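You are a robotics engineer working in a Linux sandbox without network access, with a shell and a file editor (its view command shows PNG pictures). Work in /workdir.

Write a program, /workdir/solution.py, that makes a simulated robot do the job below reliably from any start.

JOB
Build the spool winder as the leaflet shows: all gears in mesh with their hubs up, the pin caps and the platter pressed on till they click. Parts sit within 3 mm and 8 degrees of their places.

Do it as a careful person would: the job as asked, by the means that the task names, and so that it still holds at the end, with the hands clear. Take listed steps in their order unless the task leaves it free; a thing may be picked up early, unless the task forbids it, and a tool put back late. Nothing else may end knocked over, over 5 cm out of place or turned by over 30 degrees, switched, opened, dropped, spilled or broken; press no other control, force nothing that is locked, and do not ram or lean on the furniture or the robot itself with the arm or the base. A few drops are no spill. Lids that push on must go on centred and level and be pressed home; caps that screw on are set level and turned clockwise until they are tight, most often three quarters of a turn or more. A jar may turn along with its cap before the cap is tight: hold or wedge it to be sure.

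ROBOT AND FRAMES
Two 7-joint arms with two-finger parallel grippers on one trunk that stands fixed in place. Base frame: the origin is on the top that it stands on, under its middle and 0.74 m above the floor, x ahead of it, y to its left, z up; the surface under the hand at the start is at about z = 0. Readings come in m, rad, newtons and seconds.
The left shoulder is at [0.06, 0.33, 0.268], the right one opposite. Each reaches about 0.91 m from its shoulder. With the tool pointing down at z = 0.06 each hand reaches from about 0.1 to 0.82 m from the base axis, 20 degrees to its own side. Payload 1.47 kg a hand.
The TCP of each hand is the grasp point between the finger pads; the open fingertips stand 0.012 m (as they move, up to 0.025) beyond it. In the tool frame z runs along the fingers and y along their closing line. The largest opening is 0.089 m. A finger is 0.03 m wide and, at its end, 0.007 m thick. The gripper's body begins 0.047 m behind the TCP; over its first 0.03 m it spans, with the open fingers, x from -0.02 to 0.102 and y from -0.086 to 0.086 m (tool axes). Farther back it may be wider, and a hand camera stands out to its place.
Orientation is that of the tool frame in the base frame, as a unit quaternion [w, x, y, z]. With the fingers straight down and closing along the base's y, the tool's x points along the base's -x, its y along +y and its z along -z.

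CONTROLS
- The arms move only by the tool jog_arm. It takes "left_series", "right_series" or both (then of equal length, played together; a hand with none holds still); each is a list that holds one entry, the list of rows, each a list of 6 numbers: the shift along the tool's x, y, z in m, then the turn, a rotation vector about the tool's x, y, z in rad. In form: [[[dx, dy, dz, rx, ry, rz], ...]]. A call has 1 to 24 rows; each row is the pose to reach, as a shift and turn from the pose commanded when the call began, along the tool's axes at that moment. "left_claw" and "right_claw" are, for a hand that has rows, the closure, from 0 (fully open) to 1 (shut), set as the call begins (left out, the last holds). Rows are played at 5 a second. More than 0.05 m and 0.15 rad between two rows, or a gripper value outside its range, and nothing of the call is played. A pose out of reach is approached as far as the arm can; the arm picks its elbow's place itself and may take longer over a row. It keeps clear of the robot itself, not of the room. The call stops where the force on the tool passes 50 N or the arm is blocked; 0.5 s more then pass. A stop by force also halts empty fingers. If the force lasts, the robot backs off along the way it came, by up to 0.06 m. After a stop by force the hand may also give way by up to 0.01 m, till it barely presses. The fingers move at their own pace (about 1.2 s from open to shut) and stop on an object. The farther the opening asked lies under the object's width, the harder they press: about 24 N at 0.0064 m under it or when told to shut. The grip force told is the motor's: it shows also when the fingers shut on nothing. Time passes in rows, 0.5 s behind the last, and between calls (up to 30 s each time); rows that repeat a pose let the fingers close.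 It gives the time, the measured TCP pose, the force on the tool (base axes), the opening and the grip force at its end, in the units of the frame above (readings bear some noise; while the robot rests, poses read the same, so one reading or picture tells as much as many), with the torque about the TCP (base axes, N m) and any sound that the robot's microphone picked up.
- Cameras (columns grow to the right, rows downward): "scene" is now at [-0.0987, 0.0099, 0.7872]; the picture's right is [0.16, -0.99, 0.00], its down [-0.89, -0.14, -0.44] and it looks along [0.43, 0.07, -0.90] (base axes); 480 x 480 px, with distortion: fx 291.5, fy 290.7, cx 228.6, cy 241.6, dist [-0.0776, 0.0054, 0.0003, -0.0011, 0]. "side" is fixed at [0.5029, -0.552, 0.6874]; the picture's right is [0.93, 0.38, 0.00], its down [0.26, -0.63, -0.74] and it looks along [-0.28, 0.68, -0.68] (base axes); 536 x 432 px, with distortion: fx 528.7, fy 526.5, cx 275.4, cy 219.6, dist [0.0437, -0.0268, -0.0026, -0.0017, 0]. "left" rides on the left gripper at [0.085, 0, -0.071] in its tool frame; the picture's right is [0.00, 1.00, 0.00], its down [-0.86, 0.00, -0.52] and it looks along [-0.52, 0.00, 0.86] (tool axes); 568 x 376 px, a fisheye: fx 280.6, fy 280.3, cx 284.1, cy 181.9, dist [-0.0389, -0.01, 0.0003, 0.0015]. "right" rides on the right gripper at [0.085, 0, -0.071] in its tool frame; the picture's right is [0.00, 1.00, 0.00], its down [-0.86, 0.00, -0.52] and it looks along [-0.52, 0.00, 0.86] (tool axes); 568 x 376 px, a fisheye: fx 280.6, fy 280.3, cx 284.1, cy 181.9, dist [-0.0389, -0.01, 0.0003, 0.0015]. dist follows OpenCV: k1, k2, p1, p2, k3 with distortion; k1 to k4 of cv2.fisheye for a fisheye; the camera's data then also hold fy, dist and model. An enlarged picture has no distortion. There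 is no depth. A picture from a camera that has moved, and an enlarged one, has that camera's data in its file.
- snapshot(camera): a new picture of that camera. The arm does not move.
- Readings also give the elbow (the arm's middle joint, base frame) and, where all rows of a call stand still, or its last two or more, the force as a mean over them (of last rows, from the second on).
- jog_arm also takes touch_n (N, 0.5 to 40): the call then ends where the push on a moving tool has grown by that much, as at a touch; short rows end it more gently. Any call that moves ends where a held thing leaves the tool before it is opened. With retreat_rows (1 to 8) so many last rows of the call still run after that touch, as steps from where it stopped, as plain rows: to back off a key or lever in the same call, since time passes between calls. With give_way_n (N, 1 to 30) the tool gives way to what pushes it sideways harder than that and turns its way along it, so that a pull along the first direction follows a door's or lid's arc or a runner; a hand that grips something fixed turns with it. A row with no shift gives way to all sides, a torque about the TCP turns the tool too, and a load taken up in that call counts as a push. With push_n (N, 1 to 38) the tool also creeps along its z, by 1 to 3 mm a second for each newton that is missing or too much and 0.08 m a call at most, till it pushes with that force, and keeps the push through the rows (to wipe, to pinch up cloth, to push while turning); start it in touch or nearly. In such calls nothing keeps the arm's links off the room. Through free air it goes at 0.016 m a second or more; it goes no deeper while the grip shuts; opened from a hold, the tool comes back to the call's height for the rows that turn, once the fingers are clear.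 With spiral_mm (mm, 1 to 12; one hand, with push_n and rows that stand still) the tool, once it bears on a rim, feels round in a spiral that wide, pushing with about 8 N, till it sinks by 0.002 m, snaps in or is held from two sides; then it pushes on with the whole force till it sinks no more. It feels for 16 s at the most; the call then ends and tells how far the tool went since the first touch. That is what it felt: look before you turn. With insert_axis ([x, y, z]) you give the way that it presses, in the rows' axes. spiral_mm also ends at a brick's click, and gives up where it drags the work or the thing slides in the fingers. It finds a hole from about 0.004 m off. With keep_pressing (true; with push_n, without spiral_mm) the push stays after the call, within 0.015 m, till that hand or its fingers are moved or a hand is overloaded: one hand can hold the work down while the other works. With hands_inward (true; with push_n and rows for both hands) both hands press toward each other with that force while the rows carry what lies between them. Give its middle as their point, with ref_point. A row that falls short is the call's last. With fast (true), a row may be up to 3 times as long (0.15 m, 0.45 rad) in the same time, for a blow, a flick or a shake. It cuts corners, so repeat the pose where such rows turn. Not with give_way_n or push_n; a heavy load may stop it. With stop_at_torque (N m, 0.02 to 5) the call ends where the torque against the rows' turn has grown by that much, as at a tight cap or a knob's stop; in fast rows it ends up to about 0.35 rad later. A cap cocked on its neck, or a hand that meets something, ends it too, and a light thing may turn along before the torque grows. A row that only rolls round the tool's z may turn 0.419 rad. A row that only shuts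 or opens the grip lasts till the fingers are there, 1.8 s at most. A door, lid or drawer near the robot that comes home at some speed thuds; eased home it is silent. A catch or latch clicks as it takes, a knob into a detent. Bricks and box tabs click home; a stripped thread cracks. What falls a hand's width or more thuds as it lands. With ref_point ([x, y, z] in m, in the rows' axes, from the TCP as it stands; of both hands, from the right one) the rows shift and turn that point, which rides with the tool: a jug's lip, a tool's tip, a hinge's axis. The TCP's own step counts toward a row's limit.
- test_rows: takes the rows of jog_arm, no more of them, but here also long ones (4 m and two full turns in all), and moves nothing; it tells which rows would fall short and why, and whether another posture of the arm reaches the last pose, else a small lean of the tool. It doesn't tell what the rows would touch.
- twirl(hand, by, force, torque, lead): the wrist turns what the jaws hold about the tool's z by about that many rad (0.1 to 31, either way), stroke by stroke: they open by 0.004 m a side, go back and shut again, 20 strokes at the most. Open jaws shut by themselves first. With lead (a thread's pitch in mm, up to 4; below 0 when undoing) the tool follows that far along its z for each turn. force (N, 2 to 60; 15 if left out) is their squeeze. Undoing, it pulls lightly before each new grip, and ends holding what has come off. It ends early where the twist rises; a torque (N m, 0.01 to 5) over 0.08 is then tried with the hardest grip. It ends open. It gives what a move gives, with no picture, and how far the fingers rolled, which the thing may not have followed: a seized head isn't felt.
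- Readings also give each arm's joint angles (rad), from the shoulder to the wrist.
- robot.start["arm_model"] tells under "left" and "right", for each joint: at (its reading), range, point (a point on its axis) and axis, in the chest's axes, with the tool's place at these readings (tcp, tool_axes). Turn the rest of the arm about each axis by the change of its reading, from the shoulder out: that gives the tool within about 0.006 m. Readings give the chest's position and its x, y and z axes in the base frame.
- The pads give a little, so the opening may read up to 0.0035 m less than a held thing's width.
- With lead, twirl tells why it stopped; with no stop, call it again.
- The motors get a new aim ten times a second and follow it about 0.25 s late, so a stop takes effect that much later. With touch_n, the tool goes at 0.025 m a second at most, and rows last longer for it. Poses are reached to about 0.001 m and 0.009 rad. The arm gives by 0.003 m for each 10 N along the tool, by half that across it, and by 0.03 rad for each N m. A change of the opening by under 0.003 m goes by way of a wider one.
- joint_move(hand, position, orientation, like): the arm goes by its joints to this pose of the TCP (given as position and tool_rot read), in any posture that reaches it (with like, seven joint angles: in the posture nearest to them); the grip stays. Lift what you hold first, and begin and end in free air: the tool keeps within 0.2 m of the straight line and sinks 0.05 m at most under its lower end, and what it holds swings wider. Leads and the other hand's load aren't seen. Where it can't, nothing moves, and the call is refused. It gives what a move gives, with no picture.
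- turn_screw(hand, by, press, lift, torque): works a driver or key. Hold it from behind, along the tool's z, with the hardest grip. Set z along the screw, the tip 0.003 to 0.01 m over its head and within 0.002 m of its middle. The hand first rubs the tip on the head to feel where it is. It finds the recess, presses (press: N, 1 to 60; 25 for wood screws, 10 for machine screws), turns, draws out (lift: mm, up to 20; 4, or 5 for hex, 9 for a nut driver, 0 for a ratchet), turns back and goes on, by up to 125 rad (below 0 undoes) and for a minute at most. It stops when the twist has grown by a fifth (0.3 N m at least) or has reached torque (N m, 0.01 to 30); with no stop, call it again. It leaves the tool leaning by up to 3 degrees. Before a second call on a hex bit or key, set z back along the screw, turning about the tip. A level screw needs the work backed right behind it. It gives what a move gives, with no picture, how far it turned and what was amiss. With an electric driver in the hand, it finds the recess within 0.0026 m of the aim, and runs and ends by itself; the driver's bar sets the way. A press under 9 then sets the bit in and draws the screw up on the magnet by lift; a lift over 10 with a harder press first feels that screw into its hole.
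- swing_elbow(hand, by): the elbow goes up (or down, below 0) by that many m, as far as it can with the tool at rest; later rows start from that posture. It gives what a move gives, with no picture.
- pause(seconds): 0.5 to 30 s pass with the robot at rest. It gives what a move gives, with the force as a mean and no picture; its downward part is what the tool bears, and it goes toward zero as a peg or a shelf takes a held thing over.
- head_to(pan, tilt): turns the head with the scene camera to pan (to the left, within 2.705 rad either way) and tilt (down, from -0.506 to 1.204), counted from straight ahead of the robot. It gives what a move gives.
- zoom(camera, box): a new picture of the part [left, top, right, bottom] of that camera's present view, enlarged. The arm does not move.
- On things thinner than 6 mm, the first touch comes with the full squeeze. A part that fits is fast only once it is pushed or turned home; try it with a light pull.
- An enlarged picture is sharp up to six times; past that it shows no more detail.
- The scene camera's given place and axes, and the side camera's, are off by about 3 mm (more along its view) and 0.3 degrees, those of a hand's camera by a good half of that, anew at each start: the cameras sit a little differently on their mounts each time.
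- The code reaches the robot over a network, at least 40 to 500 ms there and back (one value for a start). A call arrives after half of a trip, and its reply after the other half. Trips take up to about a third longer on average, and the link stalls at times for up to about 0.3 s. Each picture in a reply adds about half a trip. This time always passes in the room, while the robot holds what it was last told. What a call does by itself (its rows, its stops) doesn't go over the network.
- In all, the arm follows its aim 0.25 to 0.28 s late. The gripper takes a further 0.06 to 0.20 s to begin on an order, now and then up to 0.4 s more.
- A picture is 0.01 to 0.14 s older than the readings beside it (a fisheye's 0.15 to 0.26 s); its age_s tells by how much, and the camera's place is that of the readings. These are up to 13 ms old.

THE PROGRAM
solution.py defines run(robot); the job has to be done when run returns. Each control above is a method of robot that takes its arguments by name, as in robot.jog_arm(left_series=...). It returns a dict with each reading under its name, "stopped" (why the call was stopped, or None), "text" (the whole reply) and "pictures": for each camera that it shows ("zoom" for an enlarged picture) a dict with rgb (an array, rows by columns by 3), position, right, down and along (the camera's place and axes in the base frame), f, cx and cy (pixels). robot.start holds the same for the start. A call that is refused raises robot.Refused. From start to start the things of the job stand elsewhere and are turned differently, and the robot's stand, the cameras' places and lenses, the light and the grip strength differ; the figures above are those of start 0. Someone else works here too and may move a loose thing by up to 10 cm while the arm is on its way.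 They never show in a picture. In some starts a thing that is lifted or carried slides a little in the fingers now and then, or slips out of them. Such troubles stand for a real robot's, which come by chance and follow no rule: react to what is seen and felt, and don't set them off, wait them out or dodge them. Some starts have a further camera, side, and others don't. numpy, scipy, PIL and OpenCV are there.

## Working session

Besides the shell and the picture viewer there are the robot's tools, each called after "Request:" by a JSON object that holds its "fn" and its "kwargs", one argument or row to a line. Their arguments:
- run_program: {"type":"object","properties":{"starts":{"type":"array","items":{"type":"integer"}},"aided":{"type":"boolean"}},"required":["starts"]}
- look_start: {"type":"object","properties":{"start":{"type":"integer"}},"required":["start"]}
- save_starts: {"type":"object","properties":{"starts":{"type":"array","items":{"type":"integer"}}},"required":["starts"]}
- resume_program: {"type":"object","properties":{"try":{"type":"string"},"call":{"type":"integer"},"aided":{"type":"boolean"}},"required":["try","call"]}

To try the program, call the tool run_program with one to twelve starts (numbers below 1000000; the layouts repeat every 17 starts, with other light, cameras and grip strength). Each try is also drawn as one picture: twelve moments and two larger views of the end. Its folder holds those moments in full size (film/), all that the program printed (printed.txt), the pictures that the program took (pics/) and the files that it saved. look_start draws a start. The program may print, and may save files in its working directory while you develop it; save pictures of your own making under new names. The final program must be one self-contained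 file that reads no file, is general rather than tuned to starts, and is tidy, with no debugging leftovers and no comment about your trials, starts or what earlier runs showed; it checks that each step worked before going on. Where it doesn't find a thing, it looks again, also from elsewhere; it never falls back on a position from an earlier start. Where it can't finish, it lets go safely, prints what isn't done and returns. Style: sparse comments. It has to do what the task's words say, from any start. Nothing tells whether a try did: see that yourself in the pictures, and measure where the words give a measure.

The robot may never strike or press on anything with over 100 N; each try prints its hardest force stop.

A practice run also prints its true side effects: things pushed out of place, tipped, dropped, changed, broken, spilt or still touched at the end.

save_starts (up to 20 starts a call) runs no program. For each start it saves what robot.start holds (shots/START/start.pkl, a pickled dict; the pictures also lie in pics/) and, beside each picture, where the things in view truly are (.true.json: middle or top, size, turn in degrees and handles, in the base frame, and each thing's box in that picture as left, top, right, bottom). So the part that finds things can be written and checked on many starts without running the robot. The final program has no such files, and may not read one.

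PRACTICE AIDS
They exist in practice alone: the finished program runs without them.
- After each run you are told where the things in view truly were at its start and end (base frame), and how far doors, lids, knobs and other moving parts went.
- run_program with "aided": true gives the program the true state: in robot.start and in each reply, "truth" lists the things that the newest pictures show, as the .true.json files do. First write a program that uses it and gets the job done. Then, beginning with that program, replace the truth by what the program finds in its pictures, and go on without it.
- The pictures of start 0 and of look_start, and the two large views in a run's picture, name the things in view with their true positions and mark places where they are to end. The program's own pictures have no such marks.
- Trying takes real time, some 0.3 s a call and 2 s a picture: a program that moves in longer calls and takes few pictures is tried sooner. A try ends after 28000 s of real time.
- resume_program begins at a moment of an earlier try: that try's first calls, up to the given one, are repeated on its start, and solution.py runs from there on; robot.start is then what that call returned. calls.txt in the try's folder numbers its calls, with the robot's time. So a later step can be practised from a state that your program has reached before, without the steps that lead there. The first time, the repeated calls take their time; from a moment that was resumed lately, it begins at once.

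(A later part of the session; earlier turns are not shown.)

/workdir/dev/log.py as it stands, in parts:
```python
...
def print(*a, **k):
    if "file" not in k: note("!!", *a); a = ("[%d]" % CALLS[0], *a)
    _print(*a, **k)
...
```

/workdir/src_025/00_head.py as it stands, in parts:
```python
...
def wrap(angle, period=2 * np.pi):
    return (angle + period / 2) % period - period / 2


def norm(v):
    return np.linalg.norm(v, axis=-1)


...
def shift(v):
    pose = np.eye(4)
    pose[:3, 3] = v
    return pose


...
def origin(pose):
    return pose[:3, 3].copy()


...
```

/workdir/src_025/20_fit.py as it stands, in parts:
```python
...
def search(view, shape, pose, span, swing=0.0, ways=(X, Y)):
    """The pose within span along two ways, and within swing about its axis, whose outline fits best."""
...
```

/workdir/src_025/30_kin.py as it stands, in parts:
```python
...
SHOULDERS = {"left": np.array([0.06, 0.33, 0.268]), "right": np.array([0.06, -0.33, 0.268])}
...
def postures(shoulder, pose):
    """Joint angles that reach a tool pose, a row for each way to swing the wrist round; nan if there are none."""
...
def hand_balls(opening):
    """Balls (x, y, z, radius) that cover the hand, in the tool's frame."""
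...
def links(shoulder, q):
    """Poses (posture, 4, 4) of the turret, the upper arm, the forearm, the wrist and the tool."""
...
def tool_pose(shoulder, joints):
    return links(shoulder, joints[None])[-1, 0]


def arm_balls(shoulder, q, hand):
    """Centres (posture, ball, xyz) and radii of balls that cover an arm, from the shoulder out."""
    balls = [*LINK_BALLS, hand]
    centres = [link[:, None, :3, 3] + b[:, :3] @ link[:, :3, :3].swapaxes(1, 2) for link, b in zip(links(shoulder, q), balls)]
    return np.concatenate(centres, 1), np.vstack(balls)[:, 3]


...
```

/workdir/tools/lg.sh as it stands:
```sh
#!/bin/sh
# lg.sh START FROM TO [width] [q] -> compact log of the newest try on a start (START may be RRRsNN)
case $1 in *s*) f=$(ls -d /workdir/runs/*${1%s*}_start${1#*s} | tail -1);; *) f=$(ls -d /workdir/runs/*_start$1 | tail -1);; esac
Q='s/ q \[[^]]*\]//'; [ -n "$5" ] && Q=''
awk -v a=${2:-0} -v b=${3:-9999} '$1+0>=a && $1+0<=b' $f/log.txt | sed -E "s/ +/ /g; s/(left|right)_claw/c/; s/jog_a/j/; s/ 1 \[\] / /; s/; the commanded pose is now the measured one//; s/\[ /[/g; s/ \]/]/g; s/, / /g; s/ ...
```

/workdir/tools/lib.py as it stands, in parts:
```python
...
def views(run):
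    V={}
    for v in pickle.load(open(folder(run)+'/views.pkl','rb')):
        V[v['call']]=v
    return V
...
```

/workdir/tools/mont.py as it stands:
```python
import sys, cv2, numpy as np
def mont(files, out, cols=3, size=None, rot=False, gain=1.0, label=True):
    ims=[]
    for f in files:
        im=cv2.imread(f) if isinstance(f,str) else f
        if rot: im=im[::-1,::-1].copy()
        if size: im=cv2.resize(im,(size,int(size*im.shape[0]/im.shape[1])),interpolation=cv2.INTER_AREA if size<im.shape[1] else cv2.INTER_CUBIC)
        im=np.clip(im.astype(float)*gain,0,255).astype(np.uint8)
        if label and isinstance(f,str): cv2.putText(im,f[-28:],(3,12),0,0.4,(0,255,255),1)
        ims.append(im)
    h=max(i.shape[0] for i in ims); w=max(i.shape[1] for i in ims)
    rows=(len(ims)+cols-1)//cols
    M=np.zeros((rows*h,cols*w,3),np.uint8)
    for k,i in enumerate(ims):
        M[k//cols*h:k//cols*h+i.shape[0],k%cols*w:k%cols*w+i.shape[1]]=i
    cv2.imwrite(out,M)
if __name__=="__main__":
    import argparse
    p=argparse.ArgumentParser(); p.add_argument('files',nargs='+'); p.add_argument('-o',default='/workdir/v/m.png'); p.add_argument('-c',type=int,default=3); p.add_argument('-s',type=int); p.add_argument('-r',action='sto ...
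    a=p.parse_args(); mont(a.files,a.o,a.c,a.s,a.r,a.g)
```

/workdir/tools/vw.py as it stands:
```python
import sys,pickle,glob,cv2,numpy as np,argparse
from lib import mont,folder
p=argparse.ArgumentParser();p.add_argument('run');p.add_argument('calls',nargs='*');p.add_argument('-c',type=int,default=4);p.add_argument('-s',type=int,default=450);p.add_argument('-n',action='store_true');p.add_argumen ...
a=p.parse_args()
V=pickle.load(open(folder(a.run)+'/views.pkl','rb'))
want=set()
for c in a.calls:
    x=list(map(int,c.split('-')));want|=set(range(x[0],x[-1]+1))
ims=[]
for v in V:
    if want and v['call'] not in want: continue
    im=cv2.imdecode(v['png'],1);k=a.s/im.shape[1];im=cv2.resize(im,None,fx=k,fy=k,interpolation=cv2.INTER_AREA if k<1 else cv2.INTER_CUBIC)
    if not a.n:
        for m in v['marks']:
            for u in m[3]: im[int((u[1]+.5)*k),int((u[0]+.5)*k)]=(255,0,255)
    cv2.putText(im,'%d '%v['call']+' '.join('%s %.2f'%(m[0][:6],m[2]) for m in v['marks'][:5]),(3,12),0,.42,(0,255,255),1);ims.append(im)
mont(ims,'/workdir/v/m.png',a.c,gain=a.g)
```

```bash
cd /workdir/tools && cat > jogik.py <<'E'
from lib import *
import re
def descend(shoulder,q,move,W=np.ones(7),n=6):
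    goal=links(shoulder,q)[-1,:,:3,3]+move
    for k in range(n,0,-1):
        f=links(shoulder,q)
        axes=f[[0,0,1,2,2,3,4],:,:3,[2,1,2,1,2,1,2]]; piv=f[[0,0,0,2,3,3,4],:,:3,3]; tcp=f[-1,:,:3,3]
        J=np.concatenate([np.cross(axes,tcp-piv),axes],-1).transpose(1,2,0)*W
        q=q+W*(np.linalg.pinv(J)[:,:,:3]@((goal-tcp)/k)[...,None])[...,0]
    return q
D=[]
num=lambda s:np.array(list(map(float,s.replace(',',' ').split())))
for f in sorted(glob.glob('/workdir/runs/02[235-9]_*/log.txt')+glob.glob('/workdir/runs/03*/log.txt')):
    cur=None
    for l in open(f):
        m=re.search(r'== approach (\w+).*\[(.*)\]',l)
        if m:
            if cur and 'low' in cur: D.append(cur)
            cur=dict(side=m[1],high=num(m[2]),f=f.split('/')[-2],call=l.split()[0]);continue
        m=re.search(r'jog_a (.) .*-> \[(.*?)\].* q \[(.*?)\]',l)
        if m and cur and m[1]==cur['side'][0]:
            p=num(m[2])/1e3
            if p[2]<cur.get('p',[0,0,.13])[2]-.004: cur['p']=p;cur['low']=num(m[3])*(np.array([-1,1,-1,1,-1,1,-1]) if m[1]=='l' else 1)
R=[]
for d in D:
    sh=SHOULDERS[d['side']];T=tool_pose(sh,d['high']);mv=d['p']-origin(T)
    if norm(mv)>.2: continue
    a=descend(sh,d['high'][None],mv)[0]
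    hi=postures(sh,T);k=np.nanargmin(norm(wrap(hi-d['high'])[:,3:])) if np.isfinite(hi).any() else 0;b=postures(sh,shift(mv)@T)[k]
    el=lambda q:arm_balls(sh,q[None],hand_balls(.02))[0][0,5] if np.isfinite(q).all() else np.full(3,np.nan)
    R.append((norm(el(a)-el(d['low'])),norm(el(b)-el(d['low'])),abs(a-d['low']).max(),d,a,b))
E=np.array([r[:3] for r in R]);sw=np.array([abs(r[3]['high'][2])>.3 for r in R])
print(len(R),sw.sum());print(np.nanpercentile(E[sw],(50,80,95,100),axis=0).round(3).tolist());print(np.nanpercentile(E[~sw],(50,80,95,100),axis=0).round(3).tolist())
for r in sorted(R,key=lambda r:-max(r[0],np.nan_to_num(r[1])))[:16]: print(r[3]['f'],r[3]['call'],r[3]['side'][0],'%.3f %.3f'%r[:2],r[3]['high'],r[3]['low'],r[4].round(1))
E
python3 jogik.py
```

```text
871 158
[[0.014, 0.024, 0.075], [0.024, 0.047, 0.136], [0.04, 0.107, 0.336], [0.22, 0.218, 1.809]]
[[0.009, 0.009, 0.054], [0.014, 0.014, 0.09], [0.018, 0.019, 0.119], [0.039, 0.064, 0.439]]
023_start71 287 l 0.220 0.015 [ 1.09 -0.42 -1.04  2.42 -0.44  0.99  1.13] [ 1.9 -0.3 -2.   2.5 -0.5  0.6  1.1] [ 2.5  0.4 -2.4  2.6  0.7  0.3  0.3]
022_start62 91 r 0.219 0.127 [ 2.58 -0.42 -1.08  2.4  -0.44  0.99  1.  ] [ 2.4  0.2 -0.9  2.5  0.4  0.5  0.4] [ 3.8 -0.7 -2.4  2.6 -1.4  0.5  1.7]
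023_start82 60 r 0.006 0.218 [ 1.86 -0.33  1.07  2.49 -0.24  1.09 -0.97] [ 1.6  0.2  1.1  2.6 -1.   0.9 -0.5] [ 1.5  0.2  1.2  2.6 -1.   0.9 -0.5]
023_start79 92 r 0.169 0.156 [ 2.63 -0.41 -1.13  2.38 -0.44  0.99  1.  ] [ 2.5  0.3 -1.   2.5  0.4  0.5  0.3] [ 3.6 -0.3 -2.2  2.6 -0.7  0.5  1.2]
025_start81 267 r 0.018 0.153 [ 0.63  0.97  0.97  1.35 -1.21  1.93  2.61] [ 0.4  0.9  0.8  1.7 -1.3  1.6  2.7] [ 0.4  1.   0.9  1.7 -1.3  1.7  2.7]
025_start81 291 l 0.021 0.140 [-1.92 -0.25  1.06  2.36  0.06  0.9   1.54] [-1.8  0.3  0.9  2.4 -0.8  0.6  2.1] [-1.9  0.3  1.   2.5 -0.8  0.6  2.1]
025_start81 245 r 0.011 0.123 [ 0.68  0.82  0.81  1.47 -1.05  1.8   2.59] [ 0.5  0.8  0.7  1.7 -1.2  1.6  2.6] [ 0.5  0.8  0.7  1.7 -1.2  1.6  2.6]
025_start85 309 l 0.039 0.108 [ 1.11 -0.45 -0.95  2.47 -0.43  0.99 -0.06] [ 1.4  0.1 -1.3  2.6  0.2  0.5 -0.6] [ 1.4 -0.  -1.4  2.6 -0.1  0.5 -0.3]
025_start85 323 l 0.037 0.108 [ 1.11 -0.45 -0.94  2.47 -0.43  0.99  0.46] [ 1.4  0.1 -1.3  2.6  0.2  0.5 -0.1] [ 1.4 -0.  -1.4  2.6 -0.1  0.5  0.2]
025_start85 330 l 0.016 0.107 [ 1.11 -0.45 -0.94  2.47 -0.43  0.99  2.55] [ 1.2  0.1 -1.   2.6  0.2  0.5  2. ] [ 1.5  0.1 -1.4  2.7  0.   0.4  2.2]
025_start85 316 l 0.028 0.105 [ 1.1  -0.45 -0.93  2.48 -0.43  0.99  0.49] [ 1.4  0.1 -1.3  2.6  0.2  0.5 -0. ] [ 1.4  0.  -1.3  2.6 -0.1  0.5  0.2]
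025_start56 85 l 0.010 0.094 [-0.98 -0.39  0.53  2.66  0.08  0.59  0.53] [-1.1  0.2  0.5  2.6 -0.9  0.2  1.2] [-1.3  0.2  0.6  2.6 -0.9  0.2  1.2]
025_start73 361 r 0.086 0.051 [ 1.61 -0.37 -0.8   2.86  0.24 -0.03  2.45] [ 3.1 -0.7 -2.   2.5  0.8 -0.5  1.8] [ 3.5 -0.5 -2.5  2.5  0.5 -0.4  2.2]
025_start85 261 r 0.013 0.080 [ 2.24 -0.01 -1.23  2.22 -0.    0.9   2.39] [ 2.   0.3 -1.   2.3  0.3  0.8  2.2] [ 2.1  0.3 -1.1  2.3  0.4  0.7  2.1]
025_start77 197 l 0.015 0.077 [-1.04  0.92 -0.39  0.99  0.72  1.74 -2.41] [-0.9  0.9 -0.4  1.4  0.8  1.4 -2.5] [-0.9  0.9 -0.4  1.4  0.8  1.4 -2.5]
022_start55 267 l 0.005 0.075 [-0.3  -0.4   0.53  2.56 -2.9  -0.95 -1.26] [-0.9 -0.   1.3  2.7 -3.  -0.5 -1. ] [-0.4 -0.   0.8  2.7 -3.1 -0.5 -1. ]
```

```bash
cd /workdir/tools && cat >> jogik.py <<'E'
print()
def feat(r):
    d,a=r[3],r[4];h=d['high'];P=np.linspace(h,a,9)
    return abs(a-h)[[0,2]].max(), np.hypot(np.sin(P[:,1]),np.cos(P[:,2])).min(), abs(a-h).max()
F=np.array([feat(r) for r in R])
for k,name,bins in((0,'dq13',(0,.05,.1,.2,.3,.4,.6,9)),(1,'sing',(0,.3,.5,.6,.7,.8,.9,2)),(2,'dq',(0,.4,.5,.6,.8,1,9))):
    for lo,hi in zip(bins,bins[1:]):
        m=(F[:,k]>=lo)&(F[:,k]<hi)
        if m.any(): print(name,lo,hi,m.sum(),np.percentile(E[m,0],(50,90,100)).round(3).tolist())
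E
python3 jogik.py | tail -21; cat plan.py
```

```text
dq13 0 0.05 723 [0.009, 0.016, 0.039]
dq13 0.05 0.1 22 [0.013, 0.029, 0.039]
dq13 0.1 0.2 51 [0.012, 0.021, 0.03]
dq13 0.2 0.3 33 [0.01, 0.017, 0.024]
dq13 0.3 0.4 11 [0.011, 0.022, 0.028]
dq13 0.4 0.6 17 [0.029, 0.043, 0.051]
dq13 0.6 9 14 [0.034, 0.204, 0.22]
sing 0 0.3 19 [0.034, 0.041, 0.22]
sing 0.3 0.5 14 [0.019, 0.144, 0.219]
sing 0.5 0.6 17 [0.012, 0.025, 0.039]
sing 0.6 0.7 24 [0.008, 0.017, 0.036]
sing 0.7 0.8 29 [0.012, 0.02, 0.044]
sing 0.8 0.9 12 [0.011, 0.023, 0.027]
sing 0.9 2 756 [0.009, 0.016, 0.051]
dq 0 0.4 604 [0.01, 0.016, 0.039]
dq 0.4 0.5 151 [0.009, 0.017, 0.039]
dq 0.5 0.6 75 [0.009, 0.034, 0.051]
dq 0.6 0.8 32 [0.011, 0.028, 0.035]
dq 0.8 1 4 [0.022, 0.032, 0.036]
dq 1 9 5 [0.169, 0.219, 0.22]
# kinematic mock: runs the real job logic with perfect sight
import sys; sys.path[:0]=['/workdir/tools']
from lib import *
import lib
class Mock:
    Refused=KeyError
    def __init__(s,n): s.start=pickle.load(open(f'/workdir/shots/{n}/start.pkl','rb'))
def one(n):
    b=Builder(Link(Mock(n))); log=[]; N=[0]
    def swing(a,q): a.joints=np.array(q); a.aim=a.pose=tool_pose(a.shoulder,a.joints); N[0]+=1
    def jog(a,goal=None,opening=None,**k):
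        if goal is not None: a.aim=a.pose=goal
        if opening is not None: a.opening=opening or b.next_step().shape.grip_width
        b.link.clicked=a.stopped=True
    Arm.swing=swing; Arm.jog=jog
    b.see_part=b.see_base=b.see_load=lambda *a,**k:None
    b.finish=lambda a,p,seat:(rise(a),b.fitted.append(Part(p.shape,seat)))
    b.stand_back()
    for sh,p in true_parts(n):
        if sh is BASE: b.base=Part(sh,p); b.base_known=True
        else: b.loose.append(Part(sh,p))
    T={t['name']:t for t in truth(n)}; L=T['spool winder leaflet']; c=L['centre']; dy=round((c[1]-.111)/.05)*.05; dx=round((c[0]-.592)/.05)*.05
    class R: near,far,right,left=.177+dx,.477+dx,-.24+dy,.425+dy
    b.room=R; fx=c[0]-.0965-.21*abs(np.cos(np.radians(L['yaw'])))
    b.bounds=[enclosure((-.45,-.8,-1),(R.far+.19,.485+dy,2)),box(np.eye(4), (R.far, -2, 0), (2, R.right - 0.15, 0.33)),box(np.eye(4), (R.near, -2, 0), (2, R.right - 0.2, 0.1)),leaflet(np.array([[fx,c[1]-.22,0],[fx,c[1]+.22,0]])),box(np.eye(4),(.19+dx,-1,0),(.42+dx,-.315+dy,.04))]
    ap=b.approach
    def approach(st):
        k=N[0]; log.append('%s%s%.0f'%('>' if st.arm.load else ' '+b.next_step().shape.name.split()[-1 if b.next_step().shape is CAP else 0][:4]+':',st.arm.side[0].upper(),st.cost))
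        ap(st); lean=180-np.degrees(tilt_of(st.goal))
        log[-1]+=('/%.0f'%lean if lean>1 else '')+('q%.1f'%st.joints[4] if abs(st.joints[4])>.6 else '')+('(%d)'%(N[0]-k) if N[0]-k>3 else '')
    b.approach=approach; t=time.time()
    try:
        while step:=b.next_step(): b.advance(step)
    except Trouble as e: log.append(' !!! %s %s'%(e,[origin(p.pose)[:2] for p in b.loose if p.shape is step.shape]))
    return '%d %.0fs'%(n,time.time()-t)+''.join(log)
if __name__=='__main__':
    from multiprocessing import Pool
    for r in Pool(2).imap(one,list(map(int,sys.argv[1:])) or range(17)): print(r,flush=True)
```

```bash
cd /workdir; tools/lg.sh 64 127 148 170 | grep -v "== "; cd tools && python3 vw.py 25s64 113 117 119 126 128 145 148 -c 4 -s 360
```

```text
 127 175 j r 9 [15.27 0.05 130.91] {c: 0.73} -> [457.9 46.4 45.3] F [0.2 -0.2 -0.4] w 0.0241 0.1 
 128 175 fit bush (436.5 63.9 5.9 y-44.6 t83.5) q0.37
 129 177 j r 5 [0.01 0.28 19.67] {touch_n: 5} -> [448.7 53.4 30.2] F [0.2 0.3 -0.1] w 0.0241 0.0 
 130 179 j r 1 [0. 0. 0.] {c: 1.0} -> [448.7 53.2 30.2] F [-0.4 1.0 -0.5] w 0.0119 26.2 
 131 180 j r 5 [11.29 0. -16.51] -> [448.9 52.7 48.9] F [0.1 -0.2 -0.2] w 0.0119 26.2 
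 132 182 j r 7 [-0. 0. -120.13] -> [499.3 8.2 149.6] F [0.6 0.2 -0.5] w 0.0119 25.6 
 133 187 joint r -> [446.9 23.4 140.6] F [-0.4 0.0 0.4] w 0.0119 25.8 
 134 189 joint r -> [413.6 25.3 144.1] F [0.2 -0.2 -0.5] w 0.0119 26.0 
 135 192 j r 9 [-8.72 -0.01 127.95] -> [331.8 25. 44.5] F [0.4 -0.9 -0.7] w 0.0119 26.3 
 136 195 j r 20 [17.43 0.02 24.42] {touch_n: 3} -> [331.7 24.9 29.2] F [0.4 0.2 0.8] w 0.0119 25.5 TOUCH 
 137 196 j r 1 [0. 0. 0.] {c: 0.81} -> [331.7 25. 29.3] F [-0.7 -0.2 -0.2] w 0.0168 0.0 
 138 197 j r 4 [0. 0. -20.] -> [344.1 25.6 45.7] F [-0.5 -0.5 -0.1] w 0.0173 0.0 
 139 199 j r 7 [0. 0. -124.49] -> [415.8 25.2 145.8] F [-0.2 -0.2 0.2] w 0.0173 0.0 
 140 203 joint r -> [350.8 -329.4 604.] F [0.4 0.2 -0.1] w 0.0173 0.1 
 141 207 joint l -> [255.3 25.7 280.] F [0.1 0.0 -0.1] w 0.0169 0.1 
 143 207 fallen bush [494. -49. 10.] t0 q0.00 False TRUE [314. 25. 10.] y27.0 t180 z0.0
 144 207 fallen bush [494. 108. 10.] t0 q0.00 True TRUE [319. 109. 10.] y1.0 t0 z0.0
 145 207 fallen bush [434.09 -11.14 12.25] t90 q0.60 True TRUE [314. 25. 10.] y27.0 t180 z0.0
 146 227 joint l -> [340.1 62.1 96.2] F [-0.5 0.0 -0.5] w 0.0169 0.1 
 147 229 joint l -> [445.3 94.2 129.3] F [0.6 0.7 0.2] w 0.0169 0.0 
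 148 229 fit bush (441.7 -27.7 12.2 y159.9 t89.8) q0.05
 148 229 !! bush: the bush is no longer where it was
```

View /workdir/v/m.png

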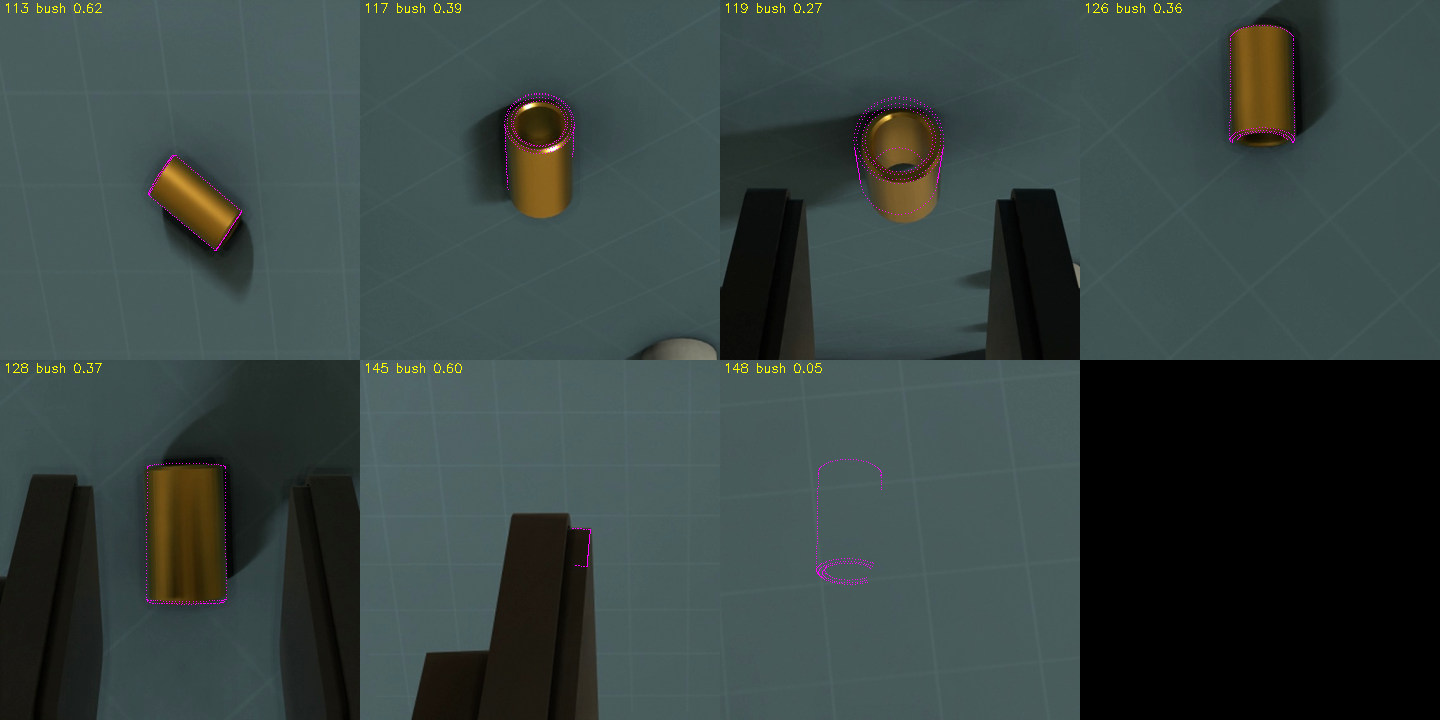

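```bash
cd /workdir && tools/lg.sh 64 150 215 150 | grep "fit bush\|=====" | head -20; cd tools; python3 - <<'E'
from lib import *
V=views('25s64')
ims=[]
cs=[113,119,128]+[c for c in V if 150<c<215 and any(m[0]=='bush' and norm(origin(m[1])-[.316,.025,0])<.008 for m in V[c]['marks'])][-2:]+[c for c in V if 70<c<110 and any(m[0]=='bush' and m[1][2,3]<.01 for m in V[c]['marks'])][-2:-1]
print(cs)
for c in cs:
    im=cv2.imdecode(V[c]['png'],1);p=V[c]['marks'][-1][3];m=p.mean(0).astype(int);h=int(np.ptp(p,axis=0).max()*.75)
    ims.append(cv2.resize(im[max(m[1]-h,0):m[1]+h,max(m[0]-h,0):m[0]+h],(400,400),interpolation=cv2.INTER_CUBIC))
mont(ims,'/workdir/v/m.png',3,gain=1.6)
E
```

```text
 152 232 ===== bush
 155 239 fit bush (313.2 23.4 -0.0 y0.0 t0.0) q0.67
 157 242 fit bush (313.3 23.0 0.1 y0.0 t0.0) q0.70
 160 245 fit bush (313.9 22.6 0.0 y-0.0 t0.1) q0.70
 163 250 fit bush (311.5 250.7 136.0 y-28.9 t0.4) q0.61
 166 253 fit bush (309.7 247.8 87.0 y-28.9 t0.5) q0.59
 173 264 fit bush (309.4 247.0 53.4 y-29.1 t0.0) q0.48
 173 264 ===== bush
 176 271 fit bush (320.5 107.1 -0.0 y0.0 t0.0) q0.72
 178 275 fit bush (320.9 106.9 0.0 y0.0 t0.0) q0.68
 181 278 fit bush (321.1 107.0 0.0 y0.0 t0.1) q0.66
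 185 283 fit bush (259.9 259.8 136.1 y0.7 t0.5) q0.52
 188 286 fit bush (261.7 259.2 86.7 y0.7 t0.3) q0.57
 195 298 fit bush (262.5 259.9 54.4 y0.8 t0.0) q0.52
 195 298 ===== planet gear
[113, 119, 128, 157, 160, 104]
```

View /workdir/v/m.png

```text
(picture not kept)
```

```bash
cd /workdir && tools/lg.sh 70 50 80 170 | grep -v "fit sun\|== "; echo; tools/lg.sh 56 405 442 170 | grep -v "fit sun\|== \|fit planet"
```

```text
 50 51 fit bush (376.3 36.6 0.0 y0.0 t0.8) q0.71
 50 51 grasp (-2.0 1.7 34.2 y89.8 t179.2) [376.29 36.75 10.] TRUE [375. 37. 10.] y-82.0 t0 z0.0
 51 53 j r 7 [0. 0. -135.8] -> [374.2 37.8 170.1] F [0.7 0.0 -0.4] w 0.0121 27.7 
 52 56 joint r -> [312.4 190.4 170.] F [0.2 0.3 0.7] w 0.0121 27.6 
 53 56 fit bush (312.4 188.5 135.8 y-57.4 t0.3) q0.65
 53 56 grasp (-1.6 1.8 34.2 y89.8 t179.2) [312.4 188.49 145.76] TRUE [311. 190. 146.] y-139.0 t1 z0.136
 54 56 fit base (291.7 171.0 1.3 y92.3 t0.0) q0.68
 54 56 fit base (291.4 170.9 0.0 y92.4 t0.0) q0.64
 55 59 j r 8 [2.55 3.34 48.78] -> [316.6 188.2 121.4] F [-0.1 0.0 -0.6] w 0.0121 27.9 
 56 59 fit bush (317.3 186.8 87.2 y-57.3 t0.9) q0.60
 56 59 fit bush (316.5 186.3 86.4 y-57.3 t0.4) q0.63
 56 59 grasp (-1.7 1.8 35.0 y89.8 t179.3) [316.47 186.25 96.4] TRUE [316. 188. 97.] y-139.0 t1 z0.087
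 57 59 fit base (291.4 171.2 0.5 y92.3 t0.0) q0.72
 57 59 fit base (291.5 171.2 0.0 y92.3 t0.0) q0.72
 58 60 j r 2 [0.49 -0.1 -0.75] -> [317.6 188.7 121.5] F [0.2 -0.1 -0.7] w 0.0112 28.0 
 59 62 j r 18 [-0.33 0.29 36.] {touch_n: 6} -> [316.7 189.4 113.7] F [-0.5 0.0 -0.6] w 0.0112 27.6 TOUCH 
 60 65 j r 14 [0.06 0.51 27.71] {touch_n: 6} -> [316.2 188.9 100.4] F [-1.8 -0.1 -0.3] w 0.0112 27.6 TOUCH 
 61 66 j r 8 [0.89 0.26 14.42] {touch_n: 6} -> [316.1 188.9 100.2] F [-0.2 0.0 -1.2] w 0.0112 27.8 TOUCH 
 61 66 short 11.2 [-1. -0.41]
 62 68 j r 6 [0.24 -0.2 -21.79] -> [317.4 189. 122.3] F [0.2 0.0 -0.2] w 0.0112 27.4 
 63 68 fit bush (317.4 187.4 87.3 y-57.3 t0.1) q0.48
 63 68 grasp (-1.1 1.6 35.0 y89.8 t179.3) [317.4 187.41 97.31] TRUE [316. 188. 98.] y-143.0 t5 z0.088
 64 68 fit base (293.0 170.6 0.0 y91.6 t0.0) q0.73
 64 68 fit base (293.0 170.6 0.0 y91.6 t0.0) q0.73
 65 70 j r 2 [1.65 2.18 0.] -> [320.1 188.3 122.6] F [-0.2 0.6 -0.1] w 0.0112 27.8 
 66 73 j r 19 [-0.27 0.32 36.] {touch_n: 6} -> [318.2 187.9 100.8] F [-2.5 -0.6 -1.8] w 0.0112 28.0 TOUCH 
 67 74 j r 8 [0.37 0.33 14.81] {touch_n: 6} -> [318.6 188.3 100.6] F [-2.7 -1.5 -0.5] w 0.0112 27.9 TOUCH 
 67 74 short 11.6 [-0.06 0.38]
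 68 76 j r 6 [0.05 -0.16 -21.38] -> [320. 188.3 122.9] F [0.3 -0.3 1.2] w 0.0112 27.9 
 69 76 fit bush (319.8 186.4 87.9 y-58.1 t0.1) q0.48
 69 76 grasp (-1.5 1.9 35.0 y89.8 t179.4) [319.76 186.35 97.91] TRUE [319. 188. 99.] y-144.0 t5 z0.088
 70 76 fit base (295.0 169.9 0.5 y91.0 t0.0) q0.72
 70 76 fit base (294.6 169.8 0.0 y91.0 t0.0) q0.70
 71 78 j r 2 [1.11 1.89 -0.02] -> [322.5 187. 122.] F [-0.2 0.4 -1.0] w 0.0112 27.7 
 72 81 j r 19 [-0.29 0.28 36.] {touch_n: 6} -> [320.4 187.1 98.7] F [-1.2 -0.4 -0.7] w 0.0112 27.7 TOUCH 
 73 82 j r 7 [0.01 -0.01 12.72] {touch_n: 6} -> [320.4 187.1 98.3] F [-1.9 -1.7 0.8] w 0.0112 27.8 TOUCH 
 73 82 short 9.3 [-0.14 -0.18]
 74 84 j r 6 [0.34 -0.15 -23.69] -> [321.7 186.8 121.9] F [-0.6 -0.1 0.0] w 0.0112 27.5 
 74 84 !! bush: the bush did not go on
 75 85 j r 4 [0. 0. -20.] -> [322.3 186.2 141.8] F [0.5 0.4 -0.6] w 0.0112 28.0 
 76 86 j r 2 [-0. -0. -30.] -> [321.2 187.9 171.7] F [0.2 0.0 -0.3] w 0.0112 27.6 
 77 87 joint r -> [320.6 186.6 170.2] F [-1.1 -0.3 0.2] w 0.0112 28.0 
 78 87 fit bush (320.4 184.9 135.2 y-59.1 t0.2) q0.48
 78 87 grasp (-1.4 1.7 35.0 y89.8 t179.4) [320.34 184.82 145.21] TRUE [319. 186. 146.] y-145.0 t5 z0.136
 79 87 fit base (296.1 170.2 0.3 y90.9 t0.0) q0.67
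 79 87 fit base (296.0 170.2 0.0 y90.9 t0.0) q0.66
 80 90 j r 8 [1.63 0.37 48.02] -> [323.4 185.9 121.2] F [0.2 0.2 -0.2] w 0.0112 28.1 

 405 585 joint l -> [470.3 347.6 299.2] F [-0.1 0.1 -1.2] w 0.0077 24.4 
 406 586 joint l -> [431.9 202.5 288.2] F [0.0 -0.1 -1.2] w 0.0077 24.8 
 407 588 joint l -> [340.4 116. 238.2] F [0.2 0.2 -0.6] w 0.0077 25.2 
 408 589 joint l -> [394.4 183.7 207.9] F [1.0 -0.4 -1.5] w 0.0077 24.7 
 409 590 joint l -> [430. 293.8 170.5] F [0.7 0.2 -0.9] w 0.0077 25.0 
 410 590 fit ring gear (399.1 332.3 125.4 y-65.3 t0.3) q0.50
 410 590 grasp (2.8 -49.7 44.6 y107.5 t179.6) [399.06 332.29 142.38] TRUE [397. 331. 142.] y65.0 t1 z0.124
 411 590 fit base (402.0 336.1 1.0 y-169.4 t0.0) q0.70
 411 590 fit base (401.4 336.0 0.0 y-169.2 t0.0) q0.66
 412 594 j l 6 [4.54 -1.69 32.07] -> [432.2 299.1 138.2] F [-0.1 0.0 -0.4] w 0.0077 24.4 
 413 594 fit ring gear (401.5 337.6 93.0 y-65.6 t0.4) q0.51
 413 594 grasp (3.0 -49.6 44.6 y107.8 t179.8) [401.38 337.64 110.01] TRUE [399. 336. 110.] y65.0 t1 z0.092
 414 594 fit base (402.1 336.3 0.5 y-169.4 t0.0) q0.69
 414 594 fit base (401.7 336.3 0.0 y-169.3 t0.0) q0.68
 415 597 j l 2 [1.06 0.07 0.1] -> [432.3 298.9 137.9] F [0.0 -0.6 0.0] w 0.0077 25.4 
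 416 601 j l 22 [-0.05 -0.16 42.] {touch_n: 6} -> [434.2 298.5 106.1] F [-0.2 0.7 -0.7] w 0.0077 24.9 TOUCH 
 417 603 j l 6 [-0.64 -0.3 10.29] {touch_n: 6} -> [433. 298.1 98.7] F [-1.2 0.6 2.9] w 0.0077 24.8 
 417 603 short -0.1 [-0.51 -0.17]
 418 605 j l 1 [0. 0. 0.] {c: 0.86} -> [432.9 298.2 98.6] F [0.3 -0.1 -0.5] w 0.0132 0.0 
 419 606 j l 5 [-0. 0. -20.] -> [432.4 298. 117.5] F [-0.2 -0.1 -0.1] w 0.0132 0.0 
 420 608 j l 3 [0. 0. -54.18] -> [432.9 298.1 172.5] F [0.1 0.2 1.1] w 0.0132 0.0 
 421 608 fit base (401.9 336.9 0.8 y-169.3 t0.0) q0.66
 421 608 fit base (401.5 336.8 0.0 y-169.2 t0.0) q0.62
 421 608 fit ring gear (401.7 336.7 55.0 y-63.9 t0.0) q0.58
 421 608 fit ring gear (401.4 336.8 54.3 y-63.7 t0.0) q0.57
 422 613 joint l -> [355.2 523.7 169.6] F [-0.6 -0.2 1.0] w 0.0132 0.1 
 423 613 fit platter (361.5 531.0 0.0 y-16.2 t0.0) q0.61
 424 616 j l 7 [8.77 1.91 92.5] {c: 0.3} -> [362.3 530.3 75.9] F [-0.2 0.0 -0.8] w 0.0622 0.2 
 425 616 fit platter (361.7 531.0 -0.0 y-16.1 t0.0) q0.56
 426 619 j l 10 [0.1 0.18 38.] {touch_n: 5} -> [362.5 531.1 39.9] F [-0.2 -0.7 -0.1] w 0.0622 0.2 
 427 621 j l 1 [0. 0. 0.] {c: 1.0} -> [362.1 530.8 40.2] F [0.0 1.0 0.4] w 0.0502 24.2 
 428 621 fit platter (362.4 530.3 0.0 y-16.0 t0.2) q0.58
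 428 621 grasp (-0.2 0.5 40.2 y74.8 t179.7) [362.36 530.23 24.] TRUE [361. 528. 24.] y164.0 t0 z0.0
 429 624 j l 7 [0. 0. -130.5] -> [361.2 531.1 172.2] F [0.2 0.8 -0.7] w 0.0502 24.2 
 430 626 joint l -> [401.8 337.5 169.5] F [0.0 -0.4 -0.2] w 0.0502 24.0 
 431 626 fit platter (401.1 337.1 129.3 y-80.1 t0.4) q0.51
 431 626 grasp (-0.4 0.4 40.2 y75.7 t179.8) [401.25 337.02 153.3] TRUE [399. 338. 153.] y101.0 t0 z0.129
 432 626 fit base (401.9 333.7 0.2 y-169.3 t0.0) q0.63
 432 626 fit base (401.9 333.7 0.0 y-169.4 t0.0) q0.64
 433 632 j l 6 [0.46 3.11 35.8] -> [402.8 334. 135.] F [-0.2 -0.3 -1.0] w 0.0502 24.4 
 434 632 fit platter (402.6 333.5 94.8 y-79.3 t0.3) q0.49
 434 632 grasp (-0.4 0.4 40.2 y75.8 t179.6) [402.49 333.44 118.8] TRUE [400. 334. 119.] y102.0 t1 z0.094
 435 632 fit base (402.0 333.4 0.3 y-169.2 t0.0) q0.61
 435 632 fit base (401.9 333.3 0.0 y-169.1 t0.0) q0.58
 436 636 j l 2 [-0.05 0.38 0.] -> [402.8 334. 135.] F [-0.3 -0.3 -0.1] w 0.0502 24.5 
 437 639 j l 8 [-0.03 -0.09 15.] {touch_n: 6} -> [403.1 332.6 122.3] F [0.0 0.8 0.8] w 0.0502 24.6 TOUCH {heard: snap}
 437 639 short 0.1 [0.92 -1.24]
 438 640 j l 1 [0. 0. 0.] {c: 0.38} -> [402.6 331.9 122.3] F [-0.5 0.3 0.8] w 0.0549 0.1 
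 439 641 j l 5 [0. 0. -20.] -> [402.5 333.9 141.9] F [0.5 -0.5 0.3] w 0.0549 0.1 
 440 642 j l 2 [-0. 0. -30.] -> [401.2 333.3 172.4] F [-0.5 -0.2 -0.5] w 0.0549 0.1 
 441 642 fit base (402.6 331.7 -1.0 y-167.0 t0.0) q0.41
 441 642 fit base (402.7 331.8 0.0 y-167.0 t0.0) q0.38
 441 642 fit platter (402.3 331.4 80.3 y-78.8 t0.0) q0.56
 442 648 joint l -> [350.4 330. 602.7] F [-0.5 0.3 0.3] w 0.0549 0.0 
 442 648 !! calls 442 time 648.3 cpu 133 MB 318
```

```bash
cd /workdir; cd tools && python3 vw.py 25s56 421 432 435 441 -c 4 -s 420
```

```text
(no output)
```

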